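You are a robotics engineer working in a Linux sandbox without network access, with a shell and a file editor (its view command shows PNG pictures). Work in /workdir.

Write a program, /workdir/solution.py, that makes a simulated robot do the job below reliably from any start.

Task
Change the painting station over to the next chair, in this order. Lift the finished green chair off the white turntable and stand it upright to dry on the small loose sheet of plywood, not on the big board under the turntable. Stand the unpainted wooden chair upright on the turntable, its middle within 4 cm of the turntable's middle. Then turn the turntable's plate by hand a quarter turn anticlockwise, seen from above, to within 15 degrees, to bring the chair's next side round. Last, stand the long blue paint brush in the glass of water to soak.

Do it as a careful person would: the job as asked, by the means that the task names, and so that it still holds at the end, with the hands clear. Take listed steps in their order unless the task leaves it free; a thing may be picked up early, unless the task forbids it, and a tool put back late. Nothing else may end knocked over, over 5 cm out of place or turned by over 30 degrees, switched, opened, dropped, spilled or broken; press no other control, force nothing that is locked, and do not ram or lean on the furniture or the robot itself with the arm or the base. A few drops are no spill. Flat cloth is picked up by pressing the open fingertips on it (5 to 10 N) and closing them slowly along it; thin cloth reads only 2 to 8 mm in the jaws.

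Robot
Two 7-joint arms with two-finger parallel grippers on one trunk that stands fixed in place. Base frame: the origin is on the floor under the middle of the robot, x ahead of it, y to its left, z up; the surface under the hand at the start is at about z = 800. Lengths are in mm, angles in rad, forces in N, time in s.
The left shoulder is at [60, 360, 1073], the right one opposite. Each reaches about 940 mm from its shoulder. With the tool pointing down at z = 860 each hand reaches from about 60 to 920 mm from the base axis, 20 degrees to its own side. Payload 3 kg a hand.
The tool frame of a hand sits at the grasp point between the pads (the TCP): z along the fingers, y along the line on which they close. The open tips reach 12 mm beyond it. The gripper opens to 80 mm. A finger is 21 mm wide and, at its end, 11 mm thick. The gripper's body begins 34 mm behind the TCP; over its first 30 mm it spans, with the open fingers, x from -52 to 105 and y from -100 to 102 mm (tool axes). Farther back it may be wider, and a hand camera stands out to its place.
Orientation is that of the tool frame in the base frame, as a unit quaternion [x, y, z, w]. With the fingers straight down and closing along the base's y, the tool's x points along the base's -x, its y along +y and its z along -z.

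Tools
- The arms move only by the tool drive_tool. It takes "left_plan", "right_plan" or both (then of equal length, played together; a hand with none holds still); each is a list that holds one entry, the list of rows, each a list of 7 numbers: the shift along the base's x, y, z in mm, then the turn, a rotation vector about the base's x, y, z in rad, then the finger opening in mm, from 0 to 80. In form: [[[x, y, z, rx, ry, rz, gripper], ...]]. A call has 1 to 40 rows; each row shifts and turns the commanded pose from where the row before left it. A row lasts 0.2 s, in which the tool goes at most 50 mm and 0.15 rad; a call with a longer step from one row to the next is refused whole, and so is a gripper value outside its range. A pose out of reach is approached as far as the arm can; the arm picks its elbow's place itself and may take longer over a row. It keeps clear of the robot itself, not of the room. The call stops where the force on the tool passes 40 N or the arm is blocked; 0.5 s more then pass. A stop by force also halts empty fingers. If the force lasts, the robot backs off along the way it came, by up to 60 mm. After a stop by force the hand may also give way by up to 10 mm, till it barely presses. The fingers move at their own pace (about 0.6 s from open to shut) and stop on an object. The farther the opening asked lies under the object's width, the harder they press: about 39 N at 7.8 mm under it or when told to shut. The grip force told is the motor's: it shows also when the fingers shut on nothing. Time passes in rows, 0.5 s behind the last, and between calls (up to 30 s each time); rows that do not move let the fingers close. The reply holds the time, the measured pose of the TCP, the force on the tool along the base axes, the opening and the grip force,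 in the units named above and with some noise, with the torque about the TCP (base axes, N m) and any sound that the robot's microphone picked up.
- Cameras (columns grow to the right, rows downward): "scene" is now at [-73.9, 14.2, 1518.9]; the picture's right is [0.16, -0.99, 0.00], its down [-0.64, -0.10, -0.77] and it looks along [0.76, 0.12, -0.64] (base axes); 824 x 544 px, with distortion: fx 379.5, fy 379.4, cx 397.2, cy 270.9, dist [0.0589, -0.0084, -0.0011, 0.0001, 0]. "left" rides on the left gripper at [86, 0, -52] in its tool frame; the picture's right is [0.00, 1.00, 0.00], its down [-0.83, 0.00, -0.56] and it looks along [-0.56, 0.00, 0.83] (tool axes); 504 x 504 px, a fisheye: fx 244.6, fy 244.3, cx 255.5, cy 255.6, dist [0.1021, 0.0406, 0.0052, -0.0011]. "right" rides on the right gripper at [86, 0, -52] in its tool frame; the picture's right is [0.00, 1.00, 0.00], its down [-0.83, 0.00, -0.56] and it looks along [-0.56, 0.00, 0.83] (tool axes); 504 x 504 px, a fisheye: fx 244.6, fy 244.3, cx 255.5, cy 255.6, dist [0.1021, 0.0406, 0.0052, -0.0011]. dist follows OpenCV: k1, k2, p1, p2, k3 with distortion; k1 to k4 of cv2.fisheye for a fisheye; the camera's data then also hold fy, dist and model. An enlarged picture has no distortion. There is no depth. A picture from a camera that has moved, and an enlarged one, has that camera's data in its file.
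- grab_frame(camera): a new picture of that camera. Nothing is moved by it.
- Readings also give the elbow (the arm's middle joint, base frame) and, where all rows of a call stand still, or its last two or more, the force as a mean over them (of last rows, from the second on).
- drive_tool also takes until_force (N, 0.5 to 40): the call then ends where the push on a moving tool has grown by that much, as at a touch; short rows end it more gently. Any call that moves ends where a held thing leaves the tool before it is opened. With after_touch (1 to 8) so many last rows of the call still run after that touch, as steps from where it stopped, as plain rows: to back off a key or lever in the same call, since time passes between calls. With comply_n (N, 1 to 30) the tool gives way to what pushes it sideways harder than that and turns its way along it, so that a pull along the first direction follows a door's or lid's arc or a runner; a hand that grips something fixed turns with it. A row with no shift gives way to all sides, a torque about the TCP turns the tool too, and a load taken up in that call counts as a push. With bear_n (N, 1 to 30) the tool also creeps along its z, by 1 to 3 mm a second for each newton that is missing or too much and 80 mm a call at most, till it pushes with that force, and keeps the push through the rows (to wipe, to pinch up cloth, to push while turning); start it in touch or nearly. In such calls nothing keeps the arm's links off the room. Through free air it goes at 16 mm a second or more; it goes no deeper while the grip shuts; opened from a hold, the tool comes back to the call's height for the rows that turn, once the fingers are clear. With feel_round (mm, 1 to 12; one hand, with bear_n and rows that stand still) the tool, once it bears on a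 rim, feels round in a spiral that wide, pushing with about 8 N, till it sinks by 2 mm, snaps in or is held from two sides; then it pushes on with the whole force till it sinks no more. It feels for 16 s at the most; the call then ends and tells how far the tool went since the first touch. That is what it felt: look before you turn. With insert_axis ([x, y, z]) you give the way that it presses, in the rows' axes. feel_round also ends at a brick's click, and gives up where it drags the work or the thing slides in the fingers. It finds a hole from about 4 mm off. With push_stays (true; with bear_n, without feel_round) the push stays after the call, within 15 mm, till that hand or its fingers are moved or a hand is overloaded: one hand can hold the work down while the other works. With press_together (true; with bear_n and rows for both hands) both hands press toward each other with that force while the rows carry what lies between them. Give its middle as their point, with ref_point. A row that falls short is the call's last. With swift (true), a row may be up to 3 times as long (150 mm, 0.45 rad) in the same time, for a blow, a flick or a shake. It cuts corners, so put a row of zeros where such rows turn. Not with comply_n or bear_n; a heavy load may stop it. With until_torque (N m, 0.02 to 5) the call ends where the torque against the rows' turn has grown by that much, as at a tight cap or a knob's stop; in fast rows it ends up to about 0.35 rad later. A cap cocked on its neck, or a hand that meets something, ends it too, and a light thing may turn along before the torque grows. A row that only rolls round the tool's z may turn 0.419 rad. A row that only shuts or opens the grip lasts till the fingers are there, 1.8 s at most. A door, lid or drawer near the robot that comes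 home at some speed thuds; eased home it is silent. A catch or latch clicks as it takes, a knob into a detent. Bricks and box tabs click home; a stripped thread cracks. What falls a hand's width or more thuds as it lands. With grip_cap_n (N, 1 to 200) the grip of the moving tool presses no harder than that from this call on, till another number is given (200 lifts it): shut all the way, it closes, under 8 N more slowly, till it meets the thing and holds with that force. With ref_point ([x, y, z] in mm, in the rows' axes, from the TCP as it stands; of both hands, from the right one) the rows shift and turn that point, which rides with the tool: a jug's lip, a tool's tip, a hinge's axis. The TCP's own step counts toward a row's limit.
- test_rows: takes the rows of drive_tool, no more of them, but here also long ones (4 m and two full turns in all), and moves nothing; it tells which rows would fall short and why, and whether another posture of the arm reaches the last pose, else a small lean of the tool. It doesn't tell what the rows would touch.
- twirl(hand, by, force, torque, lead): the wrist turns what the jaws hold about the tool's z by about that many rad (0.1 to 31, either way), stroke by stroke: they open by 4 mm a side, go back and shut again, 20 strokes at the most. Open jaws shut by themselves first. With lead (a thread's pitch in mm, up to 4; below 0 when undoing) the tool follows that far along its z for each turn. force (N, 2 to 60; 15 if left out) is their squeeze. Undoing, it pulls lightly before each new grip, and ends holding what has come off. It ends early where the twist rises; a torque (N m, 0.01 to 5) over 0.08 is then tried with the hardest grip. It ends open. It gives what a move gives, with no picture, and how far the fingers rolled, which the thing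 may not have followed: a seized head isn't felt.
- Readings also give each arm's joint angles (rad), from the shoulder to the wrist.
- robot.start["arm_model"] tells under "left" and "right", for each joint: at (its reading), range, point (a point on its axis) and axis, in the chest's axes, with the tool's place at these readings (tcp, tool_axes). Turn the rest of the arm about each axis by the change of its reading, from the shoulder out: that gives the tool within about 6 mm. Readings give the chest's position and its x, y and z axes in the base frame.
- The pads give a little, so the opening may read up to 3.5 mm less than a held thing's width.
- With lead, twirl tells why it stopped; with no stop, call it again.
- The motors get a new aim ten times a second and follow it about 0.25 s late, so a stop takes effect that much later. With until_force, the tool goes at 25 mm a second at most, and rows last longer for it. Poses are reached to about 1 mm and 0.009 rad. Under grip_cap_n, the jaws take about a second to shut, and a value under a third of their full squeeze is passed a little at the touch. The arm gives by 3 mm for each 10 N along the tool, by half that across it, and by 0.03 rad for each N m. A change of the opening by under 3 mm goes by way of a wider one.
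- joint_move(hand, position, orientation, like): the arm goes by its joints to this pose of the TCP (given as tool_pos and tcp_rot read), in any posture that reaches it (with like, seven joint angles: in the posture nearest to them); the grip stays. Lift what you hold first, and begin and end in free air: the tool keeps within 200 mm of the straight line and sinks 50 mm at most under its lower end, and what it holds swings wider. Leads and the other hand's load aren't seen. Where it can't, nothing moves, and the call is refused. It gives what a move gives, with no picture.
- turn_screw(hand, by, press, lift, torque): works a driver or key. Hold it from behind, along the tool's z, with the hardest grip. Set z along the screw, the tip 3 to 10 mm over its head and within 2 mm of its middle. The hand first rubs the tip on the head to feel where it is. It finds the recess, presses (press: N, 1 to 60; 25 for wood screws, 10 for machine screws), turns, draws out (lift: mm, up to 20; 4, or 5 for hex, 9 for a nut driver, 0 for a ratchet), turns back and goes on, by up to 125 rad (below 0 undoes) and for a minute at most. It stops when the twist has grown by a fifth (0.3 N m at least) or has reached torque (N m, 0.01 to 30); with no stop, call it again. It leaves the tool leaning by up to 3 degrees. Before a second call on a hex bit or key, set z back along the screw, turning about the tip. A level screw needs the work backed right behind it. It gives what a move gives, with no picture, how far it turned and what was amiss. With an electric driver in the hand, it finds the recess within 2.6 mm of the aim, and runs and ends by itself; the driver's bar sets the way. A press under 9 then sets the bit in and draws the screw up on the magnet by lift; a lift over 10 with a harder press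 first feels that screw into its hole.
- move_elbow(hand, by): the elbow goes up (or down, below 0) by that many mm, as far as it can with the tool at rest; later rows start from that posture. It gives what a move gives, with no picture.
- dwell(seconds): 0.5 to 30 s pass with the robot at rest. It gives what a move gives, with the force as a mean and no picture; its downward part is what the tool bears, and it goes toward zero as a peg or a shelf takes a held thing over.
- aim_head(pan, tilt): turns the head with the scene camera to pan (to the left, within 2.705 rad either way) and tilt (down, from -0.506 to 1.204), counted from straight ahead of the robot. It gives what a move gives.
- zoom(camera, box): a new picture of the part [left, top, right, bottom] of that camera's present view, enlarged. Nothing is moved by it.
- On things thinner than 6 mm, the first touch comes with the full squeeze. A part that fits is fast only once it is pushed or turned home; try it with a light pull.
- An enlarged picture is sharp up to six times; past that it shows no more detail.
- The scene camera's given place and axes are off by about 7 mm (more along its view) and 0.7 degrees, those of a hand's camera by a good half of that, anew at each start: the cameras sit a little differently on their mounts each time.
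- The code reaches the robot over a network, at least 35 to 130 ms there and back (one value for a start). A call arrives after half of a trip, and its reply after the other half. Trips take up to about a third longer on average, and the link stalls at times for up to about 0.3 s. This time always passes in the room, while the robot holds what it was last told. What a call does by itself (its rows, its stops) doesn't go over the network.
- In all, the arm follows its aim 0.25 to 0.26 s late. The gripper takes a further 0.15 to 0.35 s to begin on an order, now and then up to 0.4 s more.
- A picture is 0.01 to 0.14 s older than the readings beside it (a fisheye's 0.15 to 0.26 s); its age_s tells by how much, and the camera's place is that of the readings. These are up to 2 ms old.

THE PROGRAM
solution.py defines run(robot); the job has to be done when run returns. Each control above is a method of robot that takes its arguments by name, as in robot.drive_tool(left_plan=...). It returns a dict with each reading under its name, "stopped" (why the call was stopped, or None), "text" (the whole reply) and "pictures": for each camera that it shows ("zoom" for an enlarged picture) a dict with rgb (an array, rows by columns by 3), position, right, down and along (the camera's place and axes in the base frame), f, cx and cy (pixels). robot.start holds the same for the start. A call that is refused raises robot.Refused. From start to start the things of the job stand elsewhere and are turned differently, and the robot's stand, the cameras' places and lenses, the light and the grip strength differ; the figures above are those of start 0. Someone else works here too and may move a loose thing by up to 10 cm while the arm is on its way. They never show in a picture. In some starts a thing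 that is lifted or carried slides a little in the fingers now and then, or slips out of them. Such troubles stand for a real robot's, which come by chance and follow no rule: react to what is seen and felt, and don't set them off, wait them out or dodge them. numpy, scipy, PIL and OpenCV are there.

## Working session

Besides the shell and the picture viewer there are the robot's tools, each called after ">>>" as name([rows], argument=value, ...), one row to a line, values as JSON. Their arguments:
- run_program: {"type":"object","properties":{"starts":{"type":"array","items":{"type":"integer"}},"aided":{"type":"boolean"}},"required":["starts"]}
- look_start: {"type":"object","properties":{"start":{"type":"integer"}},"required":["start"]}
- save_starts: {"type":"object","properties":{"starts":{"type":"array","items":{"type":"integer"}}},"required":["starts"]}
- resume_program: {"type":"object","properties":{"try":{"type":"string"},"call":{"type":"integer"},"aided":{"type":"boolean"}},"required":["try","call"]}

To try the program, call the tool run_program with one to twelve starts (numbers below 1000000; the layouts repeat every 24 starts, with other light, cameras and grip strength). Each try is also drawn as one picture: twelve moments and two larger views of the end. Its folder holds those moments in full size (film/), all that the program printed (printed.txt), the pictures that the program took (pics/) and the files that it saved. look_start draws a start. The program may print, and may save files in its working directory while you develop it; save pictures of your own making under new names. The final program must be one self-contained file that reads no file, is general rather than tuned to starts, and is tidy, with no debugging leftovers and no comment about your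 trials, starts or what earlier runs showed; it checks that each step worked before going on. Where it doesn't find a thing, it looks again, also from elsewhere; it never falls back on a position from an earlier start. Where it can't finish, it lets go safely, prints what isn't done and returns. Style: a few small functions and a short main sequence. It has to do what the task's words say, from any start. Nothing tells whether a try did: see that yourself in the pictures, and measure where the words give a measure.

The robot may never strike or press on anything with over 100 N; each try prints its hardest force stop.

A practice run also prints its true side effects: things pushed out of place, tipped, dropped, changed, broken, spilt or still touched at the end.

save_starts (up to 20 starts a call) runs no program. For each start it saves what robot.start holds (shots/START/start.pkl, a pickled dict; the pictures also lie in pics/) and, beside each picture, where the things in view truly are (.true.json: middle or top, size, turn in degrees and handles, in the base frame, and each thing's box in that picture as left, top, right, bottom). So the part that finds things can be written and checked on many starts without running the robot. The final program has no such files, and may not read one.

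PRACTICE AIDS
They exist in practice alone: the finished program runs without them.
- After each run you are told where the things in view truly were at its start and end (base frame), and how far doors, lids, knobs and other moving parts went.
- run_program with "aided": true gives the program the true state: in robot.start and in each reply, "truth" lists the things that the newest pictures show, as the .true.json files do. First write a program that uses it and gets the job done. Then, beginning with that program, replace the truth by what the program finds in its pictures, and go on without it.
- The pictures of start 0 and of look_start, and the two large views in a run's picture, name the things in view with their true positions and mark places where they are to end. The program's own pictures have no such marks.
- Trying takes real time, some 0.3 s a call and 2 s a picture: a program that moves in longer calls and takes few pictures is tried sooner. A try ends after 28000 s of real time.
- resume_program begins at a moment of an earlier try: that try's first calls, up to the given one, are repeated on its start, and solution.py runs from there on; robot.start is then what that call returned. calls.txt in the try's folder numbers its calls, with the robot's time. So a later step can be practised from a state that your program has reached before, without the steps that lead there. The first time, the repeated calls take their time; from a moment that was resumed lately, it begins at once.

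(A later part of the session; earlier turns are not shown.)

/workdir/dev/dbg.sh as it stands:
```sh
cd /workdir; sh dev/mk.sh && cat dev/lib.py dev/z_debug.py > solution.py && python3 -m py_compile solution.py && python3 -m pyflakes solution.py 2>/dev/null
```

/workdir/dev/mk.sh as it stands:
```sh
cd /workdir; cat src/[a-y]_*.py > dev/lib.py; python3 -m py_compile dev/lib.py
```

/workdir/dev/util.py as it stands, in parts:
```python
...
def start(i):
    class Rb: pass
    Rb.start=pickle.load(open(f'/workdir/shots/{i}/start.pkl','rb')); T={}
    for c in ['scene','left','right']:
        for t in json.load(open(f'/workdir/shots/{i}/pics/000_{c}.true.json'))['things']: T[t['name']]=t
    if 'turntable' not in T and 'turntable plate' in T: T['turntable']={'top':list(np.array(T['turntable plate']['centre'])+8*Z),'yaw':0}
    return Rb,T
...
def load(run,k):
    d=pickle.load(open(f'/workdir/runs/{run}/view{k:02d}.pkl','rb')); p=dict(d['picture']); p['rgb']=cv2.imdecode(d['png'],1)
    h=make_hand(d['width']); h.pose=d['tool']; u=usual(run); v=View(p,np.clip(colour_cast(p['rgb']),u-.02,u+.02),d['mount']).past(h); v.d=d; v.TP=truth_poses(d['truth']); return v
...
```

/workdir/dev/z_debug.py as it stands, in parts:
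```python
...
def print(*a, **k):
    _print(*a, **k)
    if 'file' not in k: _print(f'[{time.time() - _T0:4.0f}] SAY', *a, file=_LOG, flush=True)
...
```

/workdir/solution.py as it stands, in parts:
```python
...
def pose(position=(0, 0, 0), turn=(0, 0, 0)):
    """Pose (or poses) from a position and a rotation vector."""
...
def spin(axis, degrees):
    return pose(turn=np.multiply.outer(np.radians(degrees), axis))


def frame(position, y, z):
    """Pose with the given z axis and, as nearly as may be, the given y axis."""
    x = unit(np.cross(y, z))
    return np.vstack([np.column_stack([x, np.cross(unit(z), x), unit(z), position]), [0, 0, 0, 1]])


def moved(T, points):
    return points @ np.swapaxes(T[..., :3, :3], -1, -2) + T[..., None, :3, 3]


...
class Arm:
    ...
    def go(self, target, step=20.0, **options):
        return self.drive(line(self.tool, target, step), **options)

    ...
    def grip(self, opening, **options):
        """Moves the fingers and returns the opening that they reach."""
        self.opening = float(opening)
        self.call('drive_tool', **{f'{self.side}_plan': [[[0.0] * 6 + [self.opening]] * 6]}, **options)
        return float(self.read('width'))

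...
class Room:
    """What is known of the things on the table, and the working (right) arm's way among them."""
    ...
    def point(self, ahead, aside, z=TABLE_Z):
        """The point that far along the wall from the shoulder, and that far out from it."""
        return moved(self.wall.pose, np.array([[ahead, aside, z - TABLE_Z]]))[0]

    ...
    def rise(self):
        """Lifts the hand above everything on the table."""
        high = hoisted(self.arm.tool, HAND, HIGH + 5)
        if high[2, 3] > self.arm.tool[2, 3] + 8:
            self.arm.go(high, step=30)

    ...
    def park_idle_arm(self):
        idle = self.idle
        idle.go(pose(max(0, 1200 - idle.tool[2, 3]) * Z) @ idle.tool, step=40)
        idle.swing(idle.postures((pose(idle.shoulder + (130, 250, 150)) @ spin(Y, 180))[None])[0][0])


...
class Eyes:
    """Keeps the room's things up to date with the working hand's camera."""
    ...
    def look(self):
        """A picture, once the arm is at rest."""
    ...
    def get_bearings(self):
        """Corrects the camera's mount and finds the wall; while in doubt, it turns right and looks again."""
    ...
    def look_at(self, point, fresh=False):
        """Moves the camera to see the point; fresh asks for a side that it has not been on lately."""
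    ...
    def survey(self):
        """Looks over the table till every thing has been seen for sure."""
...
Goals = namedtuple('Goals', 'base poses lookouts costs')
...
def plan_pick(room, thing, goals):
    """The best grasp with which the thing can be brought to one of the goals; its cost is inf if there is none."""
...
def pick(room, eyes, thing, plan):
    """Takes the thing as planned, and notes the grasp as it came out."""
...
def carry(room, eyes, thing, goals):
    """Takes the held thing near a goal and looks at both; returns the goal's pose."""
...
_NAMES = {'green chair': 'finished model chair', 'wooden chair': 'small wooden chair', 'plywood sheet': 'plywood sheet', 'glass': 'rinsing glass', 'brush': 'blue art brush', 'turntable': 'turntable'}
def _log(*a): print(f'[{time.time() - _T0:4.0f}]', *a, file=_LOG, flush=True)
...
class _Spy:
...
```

```bash
cd /workdir; cp -r src src_v6; python3 - <<'E'
import pickle,glob
d=pickle.load(open(sorted(glob.glob('/workdir/runs/011_start30/view*.pkl'))[30],'rb'))
print(d['truth'].get('small wooden chair'))
E
cat dev/ed.py; grep -n "wooden" runs/031_start103/log.txt | sed -E 's/ +/ /g' | cut -c1-150 | head -40
```

```text
{'name': 'small wooden chair', 'centre': [842.0, -133.0, 844.0], 'size': [72.0, 90.0, 170.0], 'yaw': 72.0, 'tilt': 92, 'foot_top_z': [805.0, 883.0]}
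def sub(p,a,b):
    p='/workdir/'+p; s=open(p).read(); assert s.count(a)==1,(p,a,s.count(a)); open(p,'w').write(s.replace(a,b))
def between(p,a,b,new):
    p='/workdir/'+p; s=open(p).read(); i=s.index(a); j=s.index(b,i) if b else len(s); open(p,'w').write(s[:i]+new+s[j:])
11:[ 52] search wooden chair inf 0.89 [ 748. -452.1 885. ] yaw 104.3 tilt 0.0
20:[ 156] search wooden chair inf 0.69 [358.4 -3.4 894. ] yaw 112.7 tilt 0.0
27:[ 192] search wooden chair inf 0.90 [ 746.2 -450.6 885. ] yaw 104.6 tilt 0.0
71:[ 291] PLAN wooden chair to turntable (np.int64(42), 8, array([ 28. , -36.8, 140.5]), 'z', [-0.01, -0.52, -0.86])
74:[ 298] track wooden chair True 0.94 [ 746.7 -452.8 885. ] yaw 104.1 tilt 0.0
77:[ 302] track wooden chair True 0.92 [ 747.1 -452.4 885. ] yaw 104.5 tilt 0.0
86:[ 324] hold wooden chair shift 0.0 [ 917.9 -340.2 1020.3] yaw 165.2 tilt 0.2 assumed [ 917.9 -340.2 1020.3] yaw 165.2 tilt 0.2
87:[ 324] put RAISED Failed('the wooden chair has slipped out')
88:[ 324] SAY Trying again: the wooden chair has slipped out
95:[ 359] search wooden chair 150 0.76 [ 893.1 -205.6 917.1] yaw 158.5 tilt 88.0
99:[ 409] search wooden chair 150 0.71 [ 894.2 -202.3 915.8] yaw 158.7 tilt 86.7
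100:[ 440] PLAN wooden chair to board (np.int64(118), 9, array([ 0., 36., 65.]), 'z', [0.53, -0.15, -0.83])
107:[ 459] track wooden chair True 0.83 [ 893. -202.9 915. ] yaw 158.7 tilt 87.6
110:[ 462] track wooden chair True 0.82 [ 893.1 -202.7 915.5] yaw 158.7 tilt 87.5
119:[ 485] hold wooden chair shift 3.3 [ 703.6 -142.5 974.6] yaw -134.1 tilt 90.8 assumed [ 704.6 -140.8 976.2] yaw -51.6 tilt 90.1
125:[ 501] hold wooden chair shift 2.8 [ 704.2 -143.2 844.5] yaw 34.4 tilt 89.6 assumed [ 705.7 -141.7 845.6] yaw 6.2 tilt 89.3
135:[ 568] search wooden chair 150 0.69 [ 702. -146.5 849.8] yaw 77.3 tilt 88.9
136:[ 570] PLAN wooden chair to turntable (np.int64(184), 8, array([ 28. , -34.7, 127. ]), 'z', [-0.0, -0.02, -1.0])
139:[ 591] track wooden chair True 0.70 [ 702.2 -146.4 849.9] yaw 88.6 tilt 89.1
142:[ 598] track wooden chair False 0.22 [ 702.2 -146.4 849.9] yaw 88.6 tilt 89.1
143:[ 598] pick RAISED Failed('the wooden chair is not where it was')
144:[ 598] SAY Trying again: the wooden chair is not where it was
149:[ 670] search wooden chair 150 0.65 [ 762.4 -140.5 853.6] yaw 138.4 tilt 90.3
154:[ 768] search wooden chair 280 0.68 [ 764.4 -131. 847.8] yaw 91.9 tilt 89.0
159:[ 872] search wooden chair 280 0.65 [ 772. -139.4 844.2] yaw 132.2 tilt 89.9
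163:[ 964] search wooden chair inf 0.59 [ 766.7 -132.4 846.8] yaw 77.3 tilt 88.4
166:[1050] search wooden chair inf 0.56 [ 615.3 -117.5 913.8] yaw 48.4 tilt 171.2
171:[1176] search wooden chair inf 0.54 [593.9 -18.9 895.7] yaw 42.7 tilt 125.4
176:[1299] search wooden chair inf 0.58 [601.7 -4.6 879.4] yaw 97.9 tilt 104.4
183:[1399] search wooden chair inf 0.65 [ 761.4 -127. 839.6] yaw -23.4 tilt 85.9
187:[1490] search wooden chair inf 0.66 [334.6 -78.8 878.8] yaw -65.2 tilt 45.6
191:[1580] search wooden chair inf 0.62 [415.8 -16.2 908.9] yaw -67.6 tilt 147.0
194:[1720] search wooden chair inf 0.65 [ 765.9 -127.8 846.8] yaw 25.3 tilt 89.1
198:[1844] search wooden chair inf 0.46 [ 33.3 665.8 827.3] yaw 20.2 tilt 129.6
202:[1982] search wooden chair inf 0.56 [601.7 31.5 909.9] yaw 3.4 tilt 107.8
203:[1982] SAY Gave up: the wooden chair was not found. Not done: stand the wooden chair on the turntable; turn the plate a quarter turn; stand the br
```

```bash
cd /workdir; cat > dev/z_drop.py <<'E'

def run(robot):
    T = {t['name']: t for t in robot.start['truth']}
    robot = _Spy(robot); room = Room(robot); eyes = Eyes(room); arm = room.arm
    eyes.get_bearings(); room.park_idle_arm()
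    p = T['turntable plate']; T.setdefault('turntable', {'centre': p['centre'], 'yaw': 0})
    for th in room.things:
        t = T.get(_NAMES[th.name])
        if t is None: continue
        c = np.array(t.get('centre', t.get('top')), float)
        z = c[2] - 85 if 'chair' in th.name else c[2] if th is room.brush else 800
        th.pose = pose((c[0], c[1], z)) @ spin(Z, t.get('yaw', 0) if th.steps[1] < 360 else 0)
    if any(th.pose is None for th in room.things):
        eyes.survey()
    room.board.pose = room.others.pose = room.brink.pose = frame(room.turntable.pose[:3, 3], room.wall.pose[:3, 1], Z)
    rng = np.random.default_rng(int(abs(room.wooden.pose[0, 3]) * 10))
    eyes.look_at(moved(room.wooden.pose, room.wooden.corners).mean(0))
    for attempt in range(3):
        ang = rng.uniform(95, 170, 30); rad = rng.uniform(190, 290, 30)
        poses = pose(np.c_[rad * np.cos(np.radians(ang)), rad * np.sin(np.radians(ang)), rng.uniform(60, 130, 30)]) @ spin(Z, rng.uniform(0, 360, 30)) @ spin(X, rng.uniform(-25, 25, 30)) @ spin(Y, rng.uniform(-25, 25, 30))
        goals = Goals(room.board, poses, pose(40 * Z) @ poses, rng.uniform(0, 3, 30))
        plan = plan_pick(room, room.wooden, goals)
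        if plan.index is None: continue
        try:
            pick(room, eyes, room.wooden, plan)
            place = carry(room, eyes, room.wooden, goals)
            arm.go(place @ room.wooden.hold.tool)
        except Failed as e:
            print(e)
        arm.grip(80); room.wooden.hold = None; room.rise()
        _log('DROPPED')
        eyes.look()
        t = _TRUTH.get('small wooden chair')
        if t is None:
            eyes.look_at(room.point(650, 350)); t = _TRUTH.get('small wooden chair')
        if t is None: return
        c = np.array(t['centre'], float); room.wooden.pose = pose(c - 85 * Z) @ spin(Z, t['yaw'])
        print(t)
        for k in range(6 if t.get('tilt', 0) > 3 else 2):
            eyes.look_at(c, fresh=True)
        if t.get('tilt', 0) > 3: return
E
sh dev/dbg.sh; cat dev/z_drop.py >> solution.py; python3 -m py_compile solution.py
```

```text
(no output)
```

>>> run_program(starts=[101,103,104,107,108,112,113,114,115,116,117,118], aided=true)

```text
start 101: the program ran to its end; ended at 141 s after 89 calls; force stops 0; side effects: chair tipped; picture: runs/034_start101/film.png
truly, at the start (base frame, mm): finished model chair middle [993.0, -361.0, 965.0], turned -79.0 degrees; plywood sheet middle [475.0, 21.0, 804.0], turned -23.0 degrees; small wooden chair middle [612.0, -523.0, 885.0], turned 145.0 degrees; turntable top [924.0, -391.0, 880.0], turned -180.0 degrees; turntable plate middle [924.0, -391.0, 872.0], turned to 0.0 degrees (shut 0.0, open 90.0); blue art brush middle [416.0, -476.0, 805.0], turned 127.0 degrees; rinsing glass middle [502.0, -245.0, 846.0], turned -108.0 degrees; lid of the green paint middle [570.0, 245.0, 845.0], turned 180.0 degrees
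truly, at the end (base frame, mm): finished model chair middle [993.0, -361.0, 965.0], turned -79.0 degrees; plywood sheet middle [475.0, 21.0, 804.0], turned -23.0 degrees; small wooden chair middle [744.0, -128.0, 846.0], turned -178.0 degrees; turntable top [924.0, -391.0, 880.0], turned -180.0 degrees; turntable plate middle [924.0, -391.0, 872.0], turned to 0.0 degrees (shut 0.0, open 90.0); blue art brush middle [416.0, -476.0, 805.0], turned 127.0 degrees; rinsing glass middle [502.0, -245.0, 846.0], turned -108.0 degrees; teach arm upper link middle [863.0, 58.0, 927.0], turned to -0.0 degrees (shut 0.0, open 60.0); teach arm fore link middle [854.0, 33.0, 890.0], turned to 0.0 degrees (shut 0.0, open 100.0); teach arm hand middle [849.0, 49.0, 838.0], turned to 0.0 degrees (shut 0.0, open 110.0); teach arm swivel middle [887.0, 83.0, 884.0], turned to -0.0 degrees (shut 0.0, open -45.0); yellow signal wire middle [919.0, 42.0, 868.0]; grey signal wire middle [922.0, 37.0, 863.0]; green signal wire middle [923.0, 48.0, 863.0]; sleeved lead middle [926.0, 70.0, 853.0]; stirring stick middle [780.0, 195.0, 802.0], turned -4.0 degrees
truly, parts that move: turntable plate turns from 0 (shut) to 90 (open) degrees: 0 at the start, 0 to 0 on the way, 0 at the end; teach arm fore link turns from 0 (shut) to 100 (open) degrees: 0 at the start, 0 to 0 on the way, 0 at the end; teach arm upper link turns from 0 (shut) to 60 (open) degrees: -0 at the start, -0 to -0 on the way, -0 at the end; teach arm hand turns from 0 (shut) to 110 (open) degrees: 0 at the start, 0 to 0 on the way, 0 at the end; teach arm swivel turns from 0 (shut) to -45 (open) degrees: -0 at the start, -0 to -0 on the way, -0 at the end; yellow play button slides from 0 (shut) to 1 (open) mm: -0 at the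 start, -0 to -0 on the way, -0 at the end
{'name': 'small wooden chair', 'centre': [751.0, -240.0, 894.0], 'size': [72.0, 90.0, 170.0], 'yaw': -179.0, 'tilt': 0, 'foot_top_z': [809.0, 978.0]}
the hand was stopped: stopped in row 1 (right hand): the held thing left the tool; the commanded pose is now the measured one
{'name': 'small wooden chair', 'centre': [744.0, -128.0, 846.0], 'size': [72.0, 90.0, 170.0], 'yaw': -178.0, 'tilt': 85, 'foot_top_z': [793.0, 898.0]}

start 103: the program ran to its end; ended at 73 s after 49 calls; force stops 0; side effects: chair tipped; picture: runs/034_start103/film.png
truly, at the start (base frame, mm): finished model chair middle [1000.0, -316.0, 965.0], turned -114.0 degrees; plywood sheet middle [325.0, 71.0, 804.0], turned 112.0 degrees; small wooden chair middle [749.0, -451.0, 885.0], turned 105.0 degrees; turntable top [924.0, -341.0, 880.0], turned -180.0 degrees; turntable plate middle [924.0, -341.0, 872.0], turned to 0.0 degrees (shut 0.0, open 90.0); blue art brush middle [327.0, -149.0, 805.0], turned 149.0 degrees; rinsing glass middle [500.0, -272.0, 846.0], turned 100.0 degrees; teach arm upper link middle [863.0, 108.0, 927.0], turned to -0.0 degrees (shut 0.0, open 60.0); teach arm fore link middle [854.0, 83.0, 890.0], turned to 0.0 degrees (shut 0.0, open 100.0); lid of the green paint middle [570.0, 295.0, 845.0], turned 180.0 degrees; lid of the blue paint middle [650.0, 295.0, 845.0], turned 180.0 degrees; teach arm swivel middle [887.0, 133.0, 884.0], turned to -0.0 degrees (shut 0.0, open -45.0); teach arm hand middle [849.0, 99.0, 838.0], turned to 0.0 degrees (shut 0.0, open 110.0); pot of green paint middle [570.0, 295.0, 823.0], turned 180.0 degrees; lid of the red paint middle [730.0, 295.0, 845.0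], turned 180.0 degrees; pot of blue paint middle [650.0, 295.0, 823.0], turned 180.0 degrees
truly, at the end (base frame, mm): finished model chair middle [1000.0, -315.0, 965.0], turned -113.0 degrees; plywood sheet middle [325.0, 71.0, 804.0], turned 112.0 degrees; small wooden chair middle [770.0, -456.0, 834.0], turned 139.0 degrees; turntable top [924.0, -341.0, 880.0], turned -179.0 degrees; turntable plate middle [924.0, -341.0, 872.0], turned to 1.1 degrees (shut 0.0, open 90.0); blue art brush middle [327.0, -149.0, 805.0], turned 149.0 degrees; rinsing glass middle [500.0, -272.0, 846.0], turned 100.0 degrees
truly, parts that move: turntable plate turns from 0 (shut) to 90 (open) degrees: 0 at the start, 0 to 1.1 on the way, 1.1 at the end; teach arm upper link turns from 0 (shut) to 60 (open) degrees: -0 at the start, -0 to -0 on the way, -0 at the end; teach arm fore link turns from 0 (shut) to 100 (open) degrees: 0 at the start, 0 to 0 on the way, 0 at the end; teach arm swivel turns from 0 (shut) to -45 (open) degrees: -0 at the start, -0 to -0 on the way, -0 at the end; teach arm hand turns from 0 (shut) to 110 (open) degrees: 0 at the start, 0 to 0 on the way, 0 at the end
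the hand was stopped: stopped in row 9 (right hand): the held thing left the tool; the commanded pose is now the measured one
{'name': 'small wooden chair', 'centre': [770.0, -456.0, 834.0], 'size': [72.0, 90.0, 170.0], 'yaw': 139.0, 'tilt': 89, 'foot_top_z': [797.0, 872.0]}

start 104: the program ran to its end; ended at 146 s after 86 calls; force stops 0; side effects: chair tipped; chair was dropped, not set down; picture: runs/034_start104/film.png
truly, at the start (base frame, mm): finished model chair middle [941.0, -296.0, 965.0], turned -106.0 degrees; plywood sheet middle [348.0, 219.0, 804.0], turned 98.0 degrees; small wooden chair middle [606.0, -438.0, 885.0], turned 82.0 degrees; turntable top [874.0, -341.0, 880.0], turned -180.0 degrees; turntable plate middle [874.0, -341.0, 872.0], turned to 0.0 degrees (shut 0.0, open 90.0); blue art brush middle [421.0, -382.0, 805.0], turned 106.0 degrees; rinsing glass middle [369.0, -178.0, 846.0], turned -147.0 degrees; teach arm upper link middle [813.0, 108.0, 927.0], turned to -0.0 degrees (shut 0.0, open 60.0); teach arm fore link middle [804.0, 83.0, 890.0], turned to 0.0 degrees (shut 0.0, open 100.0)
truly, at the end (base frame, mm): finished model chair middle [941.0, -296.0, 965.0], turned -106.0 degrees; plywood sheet middle [348.0, 219.0, 804.0], turned 98.0 degrees; small wooden chair middle [623.0, -365.0, 842.0], turned -17.0 degrees; turntable top [874.0, -341.0, 880.0], turned -180.0 degrees; turntable plate middle [874.0, -341.0, 872.0], turned to 0.0 degrees (shut 0.0, open 90.0); blue art brush middle [421.0, -382.0, 805.0], turned 106.0 degrees; rinsing glass middle [369.0, -178.0, 846.0], turned -147.0 degrees; teach arm upper link middle [813.0, 108.0, 927.0], turned to -0.0 degrees (shut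 0.0, open 60.0); teach arm fore link middle [804.0, 83.0, 890.0], turned to 0.0 degrees (shut 0.0, open 100.0); teach arm hand middle [799.0, 99.0, 838.0], turned to 0.0 degrees (shut 0.0, open 110.0); teach arm swivel middle [837.0, 133.0, 884.0], turned to -0.0 degrees (shut 0.0, open -45.0)
truly, parts that move: turntable plate turns from 0 (shut) to 90 (open) degrees: 0 at the start, 0 to 0 on the way, 0 at the end; teach arm upper link turns from 0 (shut) to 60 (open) degrees: -0 at the start, -0 to -0 on the way, -0 at the end; teach arm fore link turns from 0 (shut) to 100 (open) degrees: 0 at the start, 0 to 0 on the way, 0 at the end; teach arm hand turns from 0 (shut) to 110 (open) degrees: 0 at the start, 0 to 0 on the way, 0 at the end; teach arm swivel turns from 0 (shut) to -45 (open) degrees: -0 at the start, -0 to -0 on the way, -0 at the end
{'name': 'small wooden chair', 'centre': [655.0, -200.0, 894.0], 'size': [72.0, 90.0, 170.0], 'yaw': -68.0, 'tilt': 0, 'foot_top_z': [809.0, 978.0]}
{'name': 'small wooden chair', 'centre': [623.0, -365.0, 842.0], 'size': [72.0, 90.0, 170.0], 'yaw': -17.0, 'tilt': 84, 'foot_top_z': [784.0, 900.0]}

start 107: the program ran to its end; ended at 80 s after 51 calls; force stops 0; side effects: chair tipped; chair was dropped, not set down; picture: runs/034_start107/film.png
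truly, at the start (base frame, mm): finished model chair middle [818.0, -353.0, 965.0], turned -128.0 degrees; plywood sheet middle [329.0, 203.0, 804.0], turned -163.0 degrees; small wooden chair middle [647.0, -368.0, 885.0], turned -99.0 degrees; turntable top [873.0, -341.0, 880.0], turned 180.0 degrees; turntable plate middle [873.0, -341.0, 872.0], turned to -0.0 degrees (shut 0.0, open 90.0); blue art brush middle [409.0, -238.0, 805.0], turned -13.0 degrees; rinsing glass middle [232.0, -136.0, 846.0], turned -93.0 degrees; teach arm upper link middle [813.0, 108.0, 927.0], turned to -0.0 degrees (shut 0.0, open 60.0); teach arm fore link middle [804.0, 82.0, 890.0], turned to 0.0 degrees (shut 0.0, open 100.0); lid of the green paint middle [520.0, 295.0, 845.0], turned 180.0 degrees; lid of the blue paint middle [600.0, 295.0, 845.0], turned 180.0 degrees; pot of green paint middle [520.0, 295.0, 823.0], turned 180.0 degrees; teach arm swivel middle [837.0, 132.0, 884.0], turned to -0.0 degrees (shut 0.0, open -45.0); teach arm hand middle [799.0, 98.0, 838.0], turned to 0.0 degrees (shut 0.0, open 110.0); lid of the red paint middle [680.0, 295.0, 845.0], turned 180.0 degrees; pot of blue paint middle [600.0, 295.0, 823.0], turned 180.0 degrees
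truly, at the end (base frame, mm): finished model chair middle [818.0, -353.0, 965.0], turned -128.0 degrees; plywood sheet middle [329.0, 203.0, 804.0], turned -163.0 degrees; small wooden chair middle [616.0, -357.0, 837.0], turned 13.0 degrees; turntable top [873.0, -341.0, 880.0], turned 180.0 degrees; turntable plate middle [873.0, -341.0, 872.0], turned to -0.0 degrees (shut 0.0, open 90.0); blue art brush middle [409.0, -238.0, 805.0], turned -13.0 degrees; rinsing glass middle [232.0, -136.0, 846.0], turned -93.0 degrees
truly, parts that move: turntable plate turns from 0 (shut) to 90 (open) degrees: -0 at the start, -0 to -0 on the way, -0 at the end; teach arm upper link turns from 0 (shut) to 60 (open) degrees: -0 at the start, -0 to -0 on the way, -0 at the end; teach arm fore link turns from 0 (shut) to 100 (open) degrees: 0 at the start, 0 to 0 on the way, 0 at the end; teach arm swivel turns from 0 (shut) to -45 (open) degrees: -0 at the start, -0 to -0 on the way, -0 at the end; teach arm hand turns from 0 (shut) to 110 (open) degrees: 0 at the start, 0 to 0 on the way, 0 at the end
{'name': 'small wooden chair', 'centre': [616.0, -357.0, 837.0], 'size': [72.0, 90.0, 170.0], 'yaw': 13.0, 'tilt': 85, 'foot_top_z': [784.0, 889.0]}

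start 108: the program ran to its end; ended at 90 s after 55 calls; force stops 0; side effects: chair tipped; chair was dropped, not set down; picture: runs/034_start108/film.png
truly, at the start (base frame, mm): finished model chair middle [868.0, -314.0, 965.0], turned -137.0 degrees; plywood sheet middle [386.0, 308.0, 804.0], turned -63.0 degrees; small wooden chair middle [679.0, -469.0, 885.0], turned -140.0 degrees; turntable top [924.0, -341.0, 880.0], turned -180.0 degrees; turntable plate middle [924.0, -341.0, 872.0], turned to 0.0 degrees (shut 0.0, open 90.0); blue art brush middle [486.0, -35.0, 805.0], turned 12.0 degrees; rinsing glass middle [483.0, -201.0, 846.0], turned 154.0 degrees; lid of the green paint middle [570.0, 295.0, 845.0], turned 180.0 degrees; lid of the blue paint middle [650.0, 295.0, 845.0], turned 180.0 degrees; teach arm upper link middle [863.0, 108.0, 927.0], turned to -0.0 degrees (shut 0.0, open 60.0); pot of green paint middle [570.0, 295.0, 823.0], turned 180.0 degrees; teach arm fore link middle [854.0, 83.0, 890.0], turned to 0.0 degrees (shut 0.0, open 100.0); pot of blue paint middle [650.0, 295.0, 823.0], turned 180.0 degrees
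truly, at the end (base frame, mm): finished model chair middle [870.0, -316.0, 965.0], turned -139.0 degrees; plywood sheet middle [386.0, 308.0, 804.0], turned -63.0 degrees; small wooden chair middle [781.0, -167.0, 844.0], turned -159.0 degrees; turntable top [924.0, -341.0, 880.0], turned -180.0 degrees; turntable plate middle [924.0, -341.0, 872.0], turned to 0.2 degrees (shut 0.0, open 90.0); blue art brush middle [486.0, -35.0, 805.0], turned 12.0 degrees; rinsing glass middle [483.0, -201.0, 846.0], turned 154.0 degrees
truly, parts that move: turntable plate turns from 0 (shut) to 90 (open) degrees: 0 at the start, 0 to 0.2 on the way, 0.2 at the end; teach arm upper link turns from 0 (shut) to 60 (open) degrees: -0 at the start, -0 to -0 on the way, -0 at the end; teach arm fore link turns from 0 (shut) to 100 (open) degrees: 0 at the start, 0 to 0 on the way, 0 at the end; teach arm hand turns from 0 (shut) to 110 (open) degrees: 0 at the start, 0 to 0 on the way, 0 at the end; teach arm swivel turns from 0 (shut) to -45 (open) degrees: -0 at the start, -0 to -0 on the way, -0 at the end
{'name': 'small wooden chair', 'centre': [781.0, -167.0, 844.0], 'size': [72.0, 90.0, 170.0], 'yaw': -159.0, 'tilt': 92, 'foot_top_z': [805.0, 883.0]}

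start 112: the program ran to its end; ended at 86 s after 56 calls; force stops 0; side effects: chair tipped; chair was dropped, not set down; picture: runs/034_start112/film.png
truly, at the start (base frame, mm): finished model chair middle [969.0, -377.0, 965.0], turned -120.0 degrees; plywood sheet middle [435.0, 11.0, 804.0], turned -42.0 degrees; small wooden chair middle [702.0, -475.0, 885.0], turned 69.0 degrees; turntable top [924.0, -391.0, 880.0], turned -180.0 degrees; turntable plate middle [924.0, -391.0, 872.0], turned to 0.0 degrees (shut 0.0, open 90.0); blue art brush middle [340.0, -424.0, 805.0], turned 139.0 degrees; rinsing glass middle [494.0, -346.0, 846.0], turned 62.0 degrees; lid of the green paint middle [570.0, 245.0, 845.0], turned 180.0 degrees
truly, at the end (base frame, mm): finished model chair middle [969.0, -377.0, 965.0], turned -120.0 degrees; plywood sheet middle [435.0, 11.0, 804.0], turned -42.0 degrees; small wooden chair middle [806.0, -305.0, 857.0], turned -130.0 degrees; turntable top [924.0, -391.0, 880.0], turned 180.0 degrees; turntable plate middle [924.0, -391.0, 872.0], turned to -0.1 degrees (shut 0.0, open 90.0); blue art brush middle [340.0, -424.0, 805.0], turned 139.0 degrees; rinsing glass middle [494.0, -346.0, 846.0], turned 62.0 degrees
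truly, parts that move: turntable plate turns from 0 (shut) to 90 (open) degrees: 0 at the start, -0.1 to 0 on the way, -0.1 at the end; teach arm fore link turns from 0 (shut) to 100 (open) degrees: 0 at the start, 0 to 0 on the way, 0 at the end; teach arm upper link turns from 0 (shut) to 60 (open) degrees: -0 at the start, -0 to -0 on the way, -0 at the end; teach arm hand turns from 0 (shut) to 110 (open) degrees: 0 at the start, 0 to 0 on the way, 0 at the end; teach arm swivel turns from 0 (shut) to -45 (open) degrees: -0 at the start, -0 to -0 on the way, -0 at the end
{'name': 'small wooden chair', 'centre': [806.0, -305.0, 857.0], 'size': [72.0, 90.0, 170.0], 'yaw': -130.0, 'tilt': 87, 'foot_top_z': [807.0, 906.0]}

start 113: the program ran to its end; ended at 77 s after 51 calls; force stops 0; side effects: chair tipped; chair was dropped, not set down; picture: runs/034_start113/film.png
truly, at the start (base frame, mm): finished model chair middle [917.0, -345.0, 965.0], turned -11.0 degrees; plywood sheet middle [426.0, 226.0, 804.0], turned 90.0 degrees; small wooden chair middle [669.0, -425.0, 885.0], turned -77.0 degrees; turntable top [924.0, -391.0, 880.0], turned -180.0 degrees; turntable plate middle [924.0, -391.0, 872.0], turned to 0.0 degrees (shut 0.0, open 90.0); blue art brush middle [416.0, -419.0, 805.0], turned 83.0 degrees; rinsing glass middle [458.0, 2.0, 846.0], turned 135.0 degrees; teach arm upper link middle [863.0, 58.0, 927.0], turned to -0.0 degrees (shut 0.0, open 60.0); teach arm fore link middle [854.0, 33.0, 890.0], turned to 0.0 degrees (shut 0.0, open 100.0); lid of the blue paint middle [650.0, 245.0, 845.0], turned 180.0 degrees; lid of the green paint middle [570.0, 245.0, 845.0], turned 180.0 degrees; lid of the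 red paint middle [730.0, 245.0, 845.0], turned 180.0 degrees; teach arm swivel middle [887.0, 83.0, 884.0], turned to -0.0 degrees (shut 0.0, open -45.0); pot of blue paint middle [650.0, 245.0, 823.0], turned 180.0 degrees; pot of green paint middle [570.0, 245.0, 823.0], turned 180.0 degrees; teach arm hand middle [849.0, 49.0, 838.0], turned to 0.0 degrees (shut 0.0, open 110.0)
truly, at the end (base frame, mm): finished model chair middle [917.0, -345.0, 965.0], turned -11.0 degrees; plywood sheet middle [426.0, 226.0, 804.0], turned 90.0 degrees; small wooden chair middle [642.0, -53.0, 841.0], turned -149.0 degrees; turntable top [924.0, -391.0, 880.0], turned -180.0 degrees; turntable plate middle [924.0, -391.0, 872.0], turned to 0.0 degrees (shut 0.0, open 90.0); blue art brush middle [416.0, -419.0, 805.0], turned 83.0 degrees; rinsing glass middle [458.0, 2.0, 846.0], turned 135.0 degrees; teach arm upper link middle [863.0, 58.0, 927.0], turned to -0.0 degrees (shut 0.0, open 60.0); teach arm fore link middle [854.0, 33.0, 890.0], turned to 0.0 degrees (shut 0.0, open 100.0); red wrist wire middle [840.0, 44.0, 848.0]; teach arm swivel middle [887.0, 83.0, 884.0], turned to -0.0 degrees (shut 0.0, open -45.0); teach arm hand middle [849.0, 49.0, 838.0], turned to 0.0 degrees (shut 0.0, open 110.0); lid of the red paint middle [730.0, 245.0, 845.0], turned 180.0 degrees; lid of the blue paint middle [650.0, 245.0, 845.0], turned 180.0 degrees; stirring stick middle [780.0, 195.0, 802.0], turned -4.0 degrees; lid of the green paint middle [570.0, 245.0, 845.0], turned 180.0 degrees
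truly, parts that move: turntable plate turns from 0 (shut) to 90 (open) degrees: 0 at the start, 0 to 0 on the way, 0 at the end; teach arm upper link turns from 0 (shut) to 60 (open) degrees: -0 at the start, -0 to -0 on the way, -0 at the end; teach arm fore link turns from 0 (shut) to 100 (open) degrees: 0 at the start, 0 to 0 on the way, 0 at the end; teach arm swivel turns from 0 (shut) to -45 (open) degrees: -0 at the start, -0 to -0 on the way, -0 at the end; teach arm hand turns from 0 (shut) to 110 (open) degrees: 0 at the start, 0 to 0 on the way, 0 at the end
{'name': 'small wooden chair', 'centre': [642.0, -53.0, 841.0], 'size': [72.0, 90.0, 170.0], 'yaw': -149.0, 'tilt': 88, 'foot_top_z': [793.0, 890.0]}

start 114: the program ran to its end; ended at 111 s after 65 calls; force stops 0; side effects: chair tipped; chair was dropped, not set down; picture: runs/034_start114/film.png
truly, at the start (base frame, mm): finished model chair middle [958.0, -354.0, 965.0], turned -39.0 degrees; plywood sheet middle [299.0, 202.0, 804.0], turned 23.0 degrees; small wooden chair middle [698.0, -445.0, 885.0], turned -45.0 degrees; turntable top [874.0, -341.0, 880.0], turned 180.0 degrees; turntable plate middle [874.0, -341.0, 872.0], turned to -0.0 degrees (shut 0.0, open 90.0); blue art brush middle [351.0, -333.0, 805.0], turned 20.0 degrees; rinsing glass middle [459.0, -66.0, 846.0], turned -70.0 degrees; teach arm upper link middle [813.0, 108.0, 927.0], turned to -0.0 degrees (shut 0.0, open 60.0); teach arm fore link middle [804.0, 83.0, 890.0], turned to 0.0 degrees (shut 0.0, open 100.0)
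truly, at the end (base frame, mm): finished model chair middle [958.0, -354.0, 965.0], turned -39.0 degrees; plywood sheet middle [299.0, 202.0, 804.0], turned 23.0 degrees; small wooden chair middle [490.0, -228.0, 837.0], turned -107.0 degrees; turntable top [874.0, -341.0, 880.0], turned 180.0 degrees; turntable plate middle [874.0, -341.0, 872.0], turned to -0.0 degrees (shut 0.0, open 90.0); blue art brush middle [351.0, -333.0, 805.0], turned 20.0 degrees; rinsing glass middle [459.0, -66.0, 846.0], turned -70.0 degrees; teach arm fore link middle [804.0, 83.0, 890.0], turned to 0.0 degrees (shut 0.0, open 100.0); teach arm upper link middle [813.0, 108.0, 927.0], turned to -0.0 degrees (shut 0.0, open 60.0); teach arm hand middle [799.0, 99.0, 838.0], turned to 0.0 degrees (shut 0.0, open 110.0); teach arm swivel middle [837.0, 133.0, 884.0], turned to -0.0 degrees (shut 0.0, open -45.0)
truly, parts that move: turntable plate turns from 0 (shut) to 90 (open) degrees: -0 at the start, -0 to -0 on the way, -0 at the end; teach arm upper link turns from 0 (shut) to 60 (open) degrees: -0 at the start, -0 to -0 on the way, -0 at the end; teach arm fore link turns from 0 (shut) to 100 (open) degrees: 0 at the start, 0 to 0 on the way, 0 at the end; teach arm hand turns from 0 (shut) to 110 (open) degrees: 0 at the start, 0 to 0 on the way, 0 at the end; teach arm swivel turns from 0 (shut) to -45 (open) degrees: -0 at the start, -0 to -0 on the way, -0 at the end
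{'name': 'small wooden chair', 'centre': [490.0, -228.0, 837.0], 'size': [72.0, 90.0, 170.0], 'yaw': -107.0, 'tilt': 85, 'foot_top_z': [784.0, 889.0]}

start 115: the program ran to its end; ended at 145 s after 85 calls; force stops 0; side effects: none; picture: runs/034_start115/film.png
truly, at the start (base frame, mm): finished model chair middle [943.0, -333.0, 965.0], turned 8.0 degrees; plywood sheet middle [429.0, 147.0, 804.0], turned 83.0 degrees; small wooden chair middle [671.0, -419.0, 885.0], turned 53.0 degrees; turntable top [974.0, -341.0, 880.0], turned -180.0 degrees; turntable plate middle [974.0, -341.0, 872.0], turned to 0.0 degrees (shut 0.0, open 90.0); blue art brush middle [496.0, -353.0, 805.0], turned 105.0 degrees; rinsing glass middle [490.0, -104.0, 846.0], turned -170.0 degrees; lid of the green paint middle [620.0, 295.0, 845.0], turned 180.0 degrees
truly, at the end (base frame, mm): finished model chair middle [943.0, -333.0, 965.0], turned 8.0 degrees; plywood sheet middle [429.0, 147.0, 804.0], turned 83.0 degrees; small wooden chair middle [902.0, -114.0, 894.0], turned 91.0 degrees; turntable plate middle [974.0, -341.0, 872.0], turned to 0.0 degrees (shut 0.0, open 90.0); blue art brush middle [496.0, -353.0, 805.0], turned 105.0 degrees; rinsing glass middle [490.0, -104.0, 846.0], turned -170.0 degrees; teach arm fore link middle [904.0, 83.0, 890.0], turned to 0.0 degrees (shut 0.0, open 100.0); teach arm upper link middle [913.0, 108.0, 927.0], turned to -0.0 degrees (shut 0.0, open 60.0); teach arm hand middle [899.0, 99.0, 838.0], turned to 0.0 degrees (shut 0.0, open 110.0)
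truly, parts that move: turntable plate turns from 0 (shut) to 90 (open) degrees: 0 at the start, 0 to 0 on the way, 0 at the end; teach arm fore link turns from 0 (shut) to 100 (open) degrees: 0 at the start, 0 to 0 on the way, 0 at the end; teach arm upper link turns from 0 (shut) to 60 (open) degrees: -0 at the start, -0 to -0 on the way, -0 at the end; teach arm hand turns from 0 (shut) to 110 (open) degrees: 0 at the start, 0 to 0 on the way, 0 at the end; teach arm swivel turns from 0 (shut) to -45 (open) degrees: -0 at the start, -0 to -0 on the way, -0 at the end
{'name': 'small wooden chair', 'centre': [784.0, -294.0, 894.0], 'size': [72.0, 90.0, 170.0], 'yaw': 173.0, 'tilt': 0, 'foot_top_z': [809.0, 978.0]}
{'name': 'small wooden chair', 'centre': [883.0, -119.0, 894.0], 'size': [72.0, 90.0, 170.0], 'yaw': 96.0, 'tilt': 0, 'foot_top_z': [809.0, 978.0]}
the hand was stopped: stopped in row 8 (right hand): the held thing left the tool; the commanded pose is now the measured one
{'name': 'small wooden chair', 'centre': [902.0, -114.0, 894.0], 'size': [72.0, 90.0, 170.0], 'yaw': 91.0, 'tilt': 0, 'foot_top_z': [809.0, 978.0]}

start 116: the program ran to its end; ended at 76 s after 50 calls; force stops 0; side effects: chair tipped; chair was dropped, not set down; picture: runs/034_start116/film.png
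truly, at the start (base frame, mm): finished model chair middle [993.0, -338.0, 965.0], turned -92.0 degrees; plywood sheet middle [381.0, 180.0, 804.0], turned 98.0 degrees; small wooden chair middle [597.0, -388.0, 885.0], turned 146.0 degrees; turntable top [924.0, -391.0, 880.0], turned -180.0 degrees; turntable plate middle [924.0, -391.0, 872.0], turned to 0.0 degrees (shut 0.0, open 90.0); blue art brush middle [427.0, -472.0, 805.0], turned -138.0 degrees; rinsing glass middle [448.0, -143.0, 846.0], turned 108.0 degrees; teach arm upper link middle [863.0, 58.0, 927.0], turned to -0.0 degrees (shut 0.0, open 60.0); teach arm fore link middle [854.0, 33.0, 890.0], turned to 0.0 degrees (shut 0.0, open 100.0); teach arm hand middle [849.0, 49.0, 838.0], turned to 0.0 degrees (shut 0.0, open 110.0); teach arm swivel middle [887.0, 83.0, 884.0], turned to -0.0 degrees (shut 0.0, open -45.0); lid of the blue paint middle [650.0, 245.0, 845.0], turned 180.0 degrees; lid of the green paint middle [570.0, 245.0, 845.0], turned 180.0 degrees; lid of the red paint middle [730.0, 245.0, 845.0], turned 180.0 degrees; pot of blue paint middle [650.0, 245.0, 823.0], turned 180.0 degrees; pot of green paint middle [570.0, 245.0, 823.0], turned 180.0 degrees
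truly, at the end (base frame, mm): finished model chair middle [993.0, -338.0, 965.0], turned -92.0 degrees; plywood sheet middle [381.0, 180.0, 804.0], turned 98.0 degrees; small wooden chair middle [907.0, -207.0, 879.0], turned 76.0 degrees; turntable top [924.0, -391.0, 880.0], turned 180.0 degrees; turntable plate middle [924.0, -391.0, 872.0], turned to -0.1 degrees (shut 0.0, open 90.0); blue art brush middle [427.0, -472.0, 805.0], turned -138.0 degrees; rinsing glass middle [448.0, -143.0, 846.0], turned 108.0 degrees; grey elbow wire middle [855.0, 44.0, 946.0]; red elbow wire middle [857.0, 48.0, 947.0]; green elbow wire middle [857.0, 50.0, 941.0]; teach arm upper link middle [863.0, 58.0, 927.0], turned to -0.0 degrees (shut 0.0, open 60.0); teach arm fore link middle [854.0, 33.0, 890.0], turned to 0.0 degrees (shut 0.0, open 100.0); red wrist wire middle [840.0, 44.0, 848.0]; teach arm hand middle [849.0, 49.0, 838.0], turned to 0.0 degrees (shut 0.0, open 110.0); teach arm swivel middle [887.0, 83.0, 884.0], turned to -0.0 degrees (shut 0.0, open -45.0); yellow signal wire middle [919.0, 42.0, 868.0]
truly, parts that move: turntable plate turns from 0 (shut) to 90 (open) degrees: 0 at the start, -0.1 to 0 on the way, -0.1 at the end; teach arm upper link turns from 0 (shut) to 60 (open) degrees: -0 at the start, -0 to -0 on the way, -0 at the end; teach arm fore link turns from 0 (shut) to 100 (open) degrees: 0 at the start, 0 to 0 on the way, 0 at the end; teach arm hand turns from 0 (shut) to 110 (open) degrees: 0 at the start, 0 to 0 on the way, 0 at the end; teach arm swivel turns from 0 (shut) to -45 (open) degrees: -0 at the start, -0 to -0 on the way, -0 at the end; turntable knob turns from -135 (shut) to 135 (open) degrees: -0 at the start, -0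 to -0 on the way, -0 at the end
{'name': 'small wooden chair', 'centre': [907.0, -207.0, 879.0], 'size': [72.0, 90.0, 170.0], 'yaw': 76.0, 'tilt': 61, 'foot_top_z': [795.0, 963.0]}

start 117: the program ran to its end; ended at 82 s after 52 calls; force stops 0; side effects: chair tipped; chair was dropped, not set down; picture: runs/034_start117/film.png
truly, at the start (base frame, mm): finished model chair middle [933.0, -290.0, 965.0], turned -91.0 degrees; plywood sheet middle [399.0, 164.0, 804.0], turned -81.0 degrees; small wooden chair middle [797.0, -427.0, 885.0], turned -166.0 degrees; turntable top [974.0, -341.0, 880.0], turned -180.0 degrees; turntable plate middle [974.0, -341.0, 872.0], turned to 0.0 degrees (shut 0.0, open 90.0); blue art brush middle [524.0, -115.0, 805.0], turned -30.0 degrees; rinsing glass middle [543.0, -329.0, 846.0], turned -132.0 degrees; lid of the green paint middle [620.0, 295.0, 845.0], turned 180.0 degrees; pot of green paint middle [620.0, 295.0, 823.0], turned 180.0 degrees; lid of the blue paint middle [700.0, 295.0, 845.0], turned 180.0 degrees
truly, at the end (base frame, mm): finished model chair middle [933.0, -290.0, 965.0], turned -91.0 degrees; plywood sheet middle [399.0, 164.0, 804.0], turned -81.0 degrees; small wooden chair middle [641.0, -260.0, 842.0], turned -15.0 degrees; turntable top [974.0, -341.0, 880.0], turned -180.0 degrees; turntable plate middle [974.0, -341.0, 872.0], turned to 0.0 degrees (shut 0.0, open 90.0); blue art brush middle [524.0, -115.0, 805.0], turned -30.0 degrees; rinsing glass middle [543.0, -329.0, 846.0], turned -132.0 degrees; lid of the green paint middle [620.0, 295.0, 845.0], turned 180.0 degrees; teach arm upper link middle [913.0, 108.0, 927.0], turned to -0.0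 degrees (shut 0.0, open 60.0); teach arm fore link middle [904.0, 83.0, 890.0], turned to 0.0 degrees (shut 0.0, open 100.0); lid of the blue paint middle [700.0, 295.0, 845.0], turned 180.0 degrees; pot of green paint middle [620.0, 295.0, 823.0], turned 180.0 degrees; red wrist wire middle [890.0, 94.0, 848.0]; pot of blue paint middle [700.0, 295.0, 823.0], turned 180.0 degrees; teach arm hand middle [899.0, 99.0, 838.0], turned to 0.0 degrees (shut 0.0, open 110.0); lid of the red paint middle [780.0, 295.0, 845.0], turned 180.0 degrees
truly, parts that move: turntable plate turns from 0 (shut) to 90 (open) degrees: 0 at the start, 0 to 0 on the way, 0 at the end; teach arm fore link turns from 0 (shut) to 100 (open) degrees: 0 at the start, 0 to 0 on the way, 0 at the end; teach arm upper link turns from 0 (shut) to 60 (open) degrees: -0 at the start, -0 to -0 on the way, -0 at the end; teach arm hand turns from 0 (shut) to 110 (open) degrees: 0 at the start, 0 to 0 on the way, 0 at the end; teach arm swivel turns from 0 (shut) to -45 (open) degrees: -0 at the start, -0 to -0 on the way, -0 at the end
{'name': 'small wooden chair', 'centre': [641.0, -260.0, 842.0], 'size': [72.0, 90.0, 170.0], 'yaw': -15.0, 'tilt': 84, 'foot_top_z': [784.0, 900.0]}

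start 118: the program ran to its end; ended at 70 s after 51 calls; force stops 0; side effects: chair tipped; chair was dropped, not set down; picture: runs/034_start118/film.png
truly, at the start (base frame, mm): finished model chair middle [931.0, -262.0, 965.0], turned -16.0 degrees; plywood sheet middle [438.0, 131.0, 804.0], turned 167.0 degrees; small wooden chair middle [679.0, -350.0, 885.0], turned -141.0 degrees; turntable top [924.0, -341.0, 880.0], turned -180.0 degrees; turntable plate middle [924.0, -341.0, 872.0], turned to 0.0 degrees (shut 0.0, open 90.0); blue art brush middle [323.0, -196.0, 805.0], turned -56.0 degrees; rinsing glass middle [505.0, -266.0, 846.0], turned -100.0 degrees; teach arm upper link middle [863.0, 108.0, 927.0], turned to -0.0 degrees (shut 0.0, open 60.0); teach arm fore link middle [854.0, 83.0, 890.0], turned to 0.0 degrees (shut 0.0, open 100.0); teach arm hand middle [849.0, 99.0, 838.0], turned to 0.0 degrees (shut 0.0, open 110.0); teach arm swivel middle [887.0, 133.0, 884.0], turned to -0.0 degrees (shut 0.0, open -45.0); lid of the green paint middle [570.0, 295.0, 845.0], turned 180.0 degrees; lid of the blue paint middle [650.0, 295.0, 845.0], turned 180.0 degrees; yellow signal wire middle [919.0, 92.0, 868.0]
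truly, at the end (base frame, mm): finished model chair middle [931.0, -262.0, 965.0], turned -16.0 degrees; plywood sheet middle [438.0, 131.0, 804.0], turned 167.0 degrees; small wooden chair middle [852.0, -178.0, 846.0], turned 126.0 degrees; turntable top [924.0, -341.0, 880.0], turned 180.0 degrees; turntable plate middle [924.0, -341.0, 872.0], turned to -0.0 degrees (shut 0.0, open 90.0); blue art brush middle [323.0, -196.0, 805.0], turned -56.0 degrees; rinsing glass middle [505.0, -266.0, 846.0], turned -100.0 degrees; grey elbow wire middle [855.0, 94.0, 946.0]; red elbow wire middle [857.0, 98.0, 947.0]; teach arm upper link middle [863.0, 108.0, 927.0], turned to -0.0 degrees (shut 0.0, open 60.0); teach arm fore link middle [854.0, 83.0, 890.0], turned to 0.0 degrees (shut 0.0, open 100.0); yellow signal wire middle [919.0, 92.0, 868.0]; grey signal wire middle [922.0, 87.0, 863.0]; teach arm hand middle [849.0, 99.0, 838.0], turned to 0.0 degrees (shut 0.0, open 110.0); teach arm swivel middle [887.0, 133.0, 884.0], turned to -0.0 degrees (shut 0.0, open -45.0); green signal wire middle [923.0, 98.0, 863.0]
truly, parts that move: turntable plate turns from 0 (shut) to 90 (open) degrees: 0 at the start, 0 to 0 on the way, -0 at the end; teach arm upper link turns from 0 (shut) to 60 (open) degrees: -0 at the start, -0 to -0 on the way, -0 at the end; teach arm fore link turns from 0 (shut) to 100 (open) degrees: 0 at the start, 0 to 0 on the way, 0 at the end; teach arm hand turns from 0 (shut) to 110 (open) degrees: 0 at the start, 0 to 0 on the way, 0 at the end; teach arm swivel turns from 0 (shut) to -45 (open) degrees: -0 at the start, -0 to -0 on the way, -0 at the end
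{'name': 'small wooden chair', 'centre': [852.0, -178.0, 846.0], 'size': [72.0, 90.0, 170.0], 'yaw': 126.0, 'tilt': 85, 'foot_top_z': [793.0, 898.0]}
```

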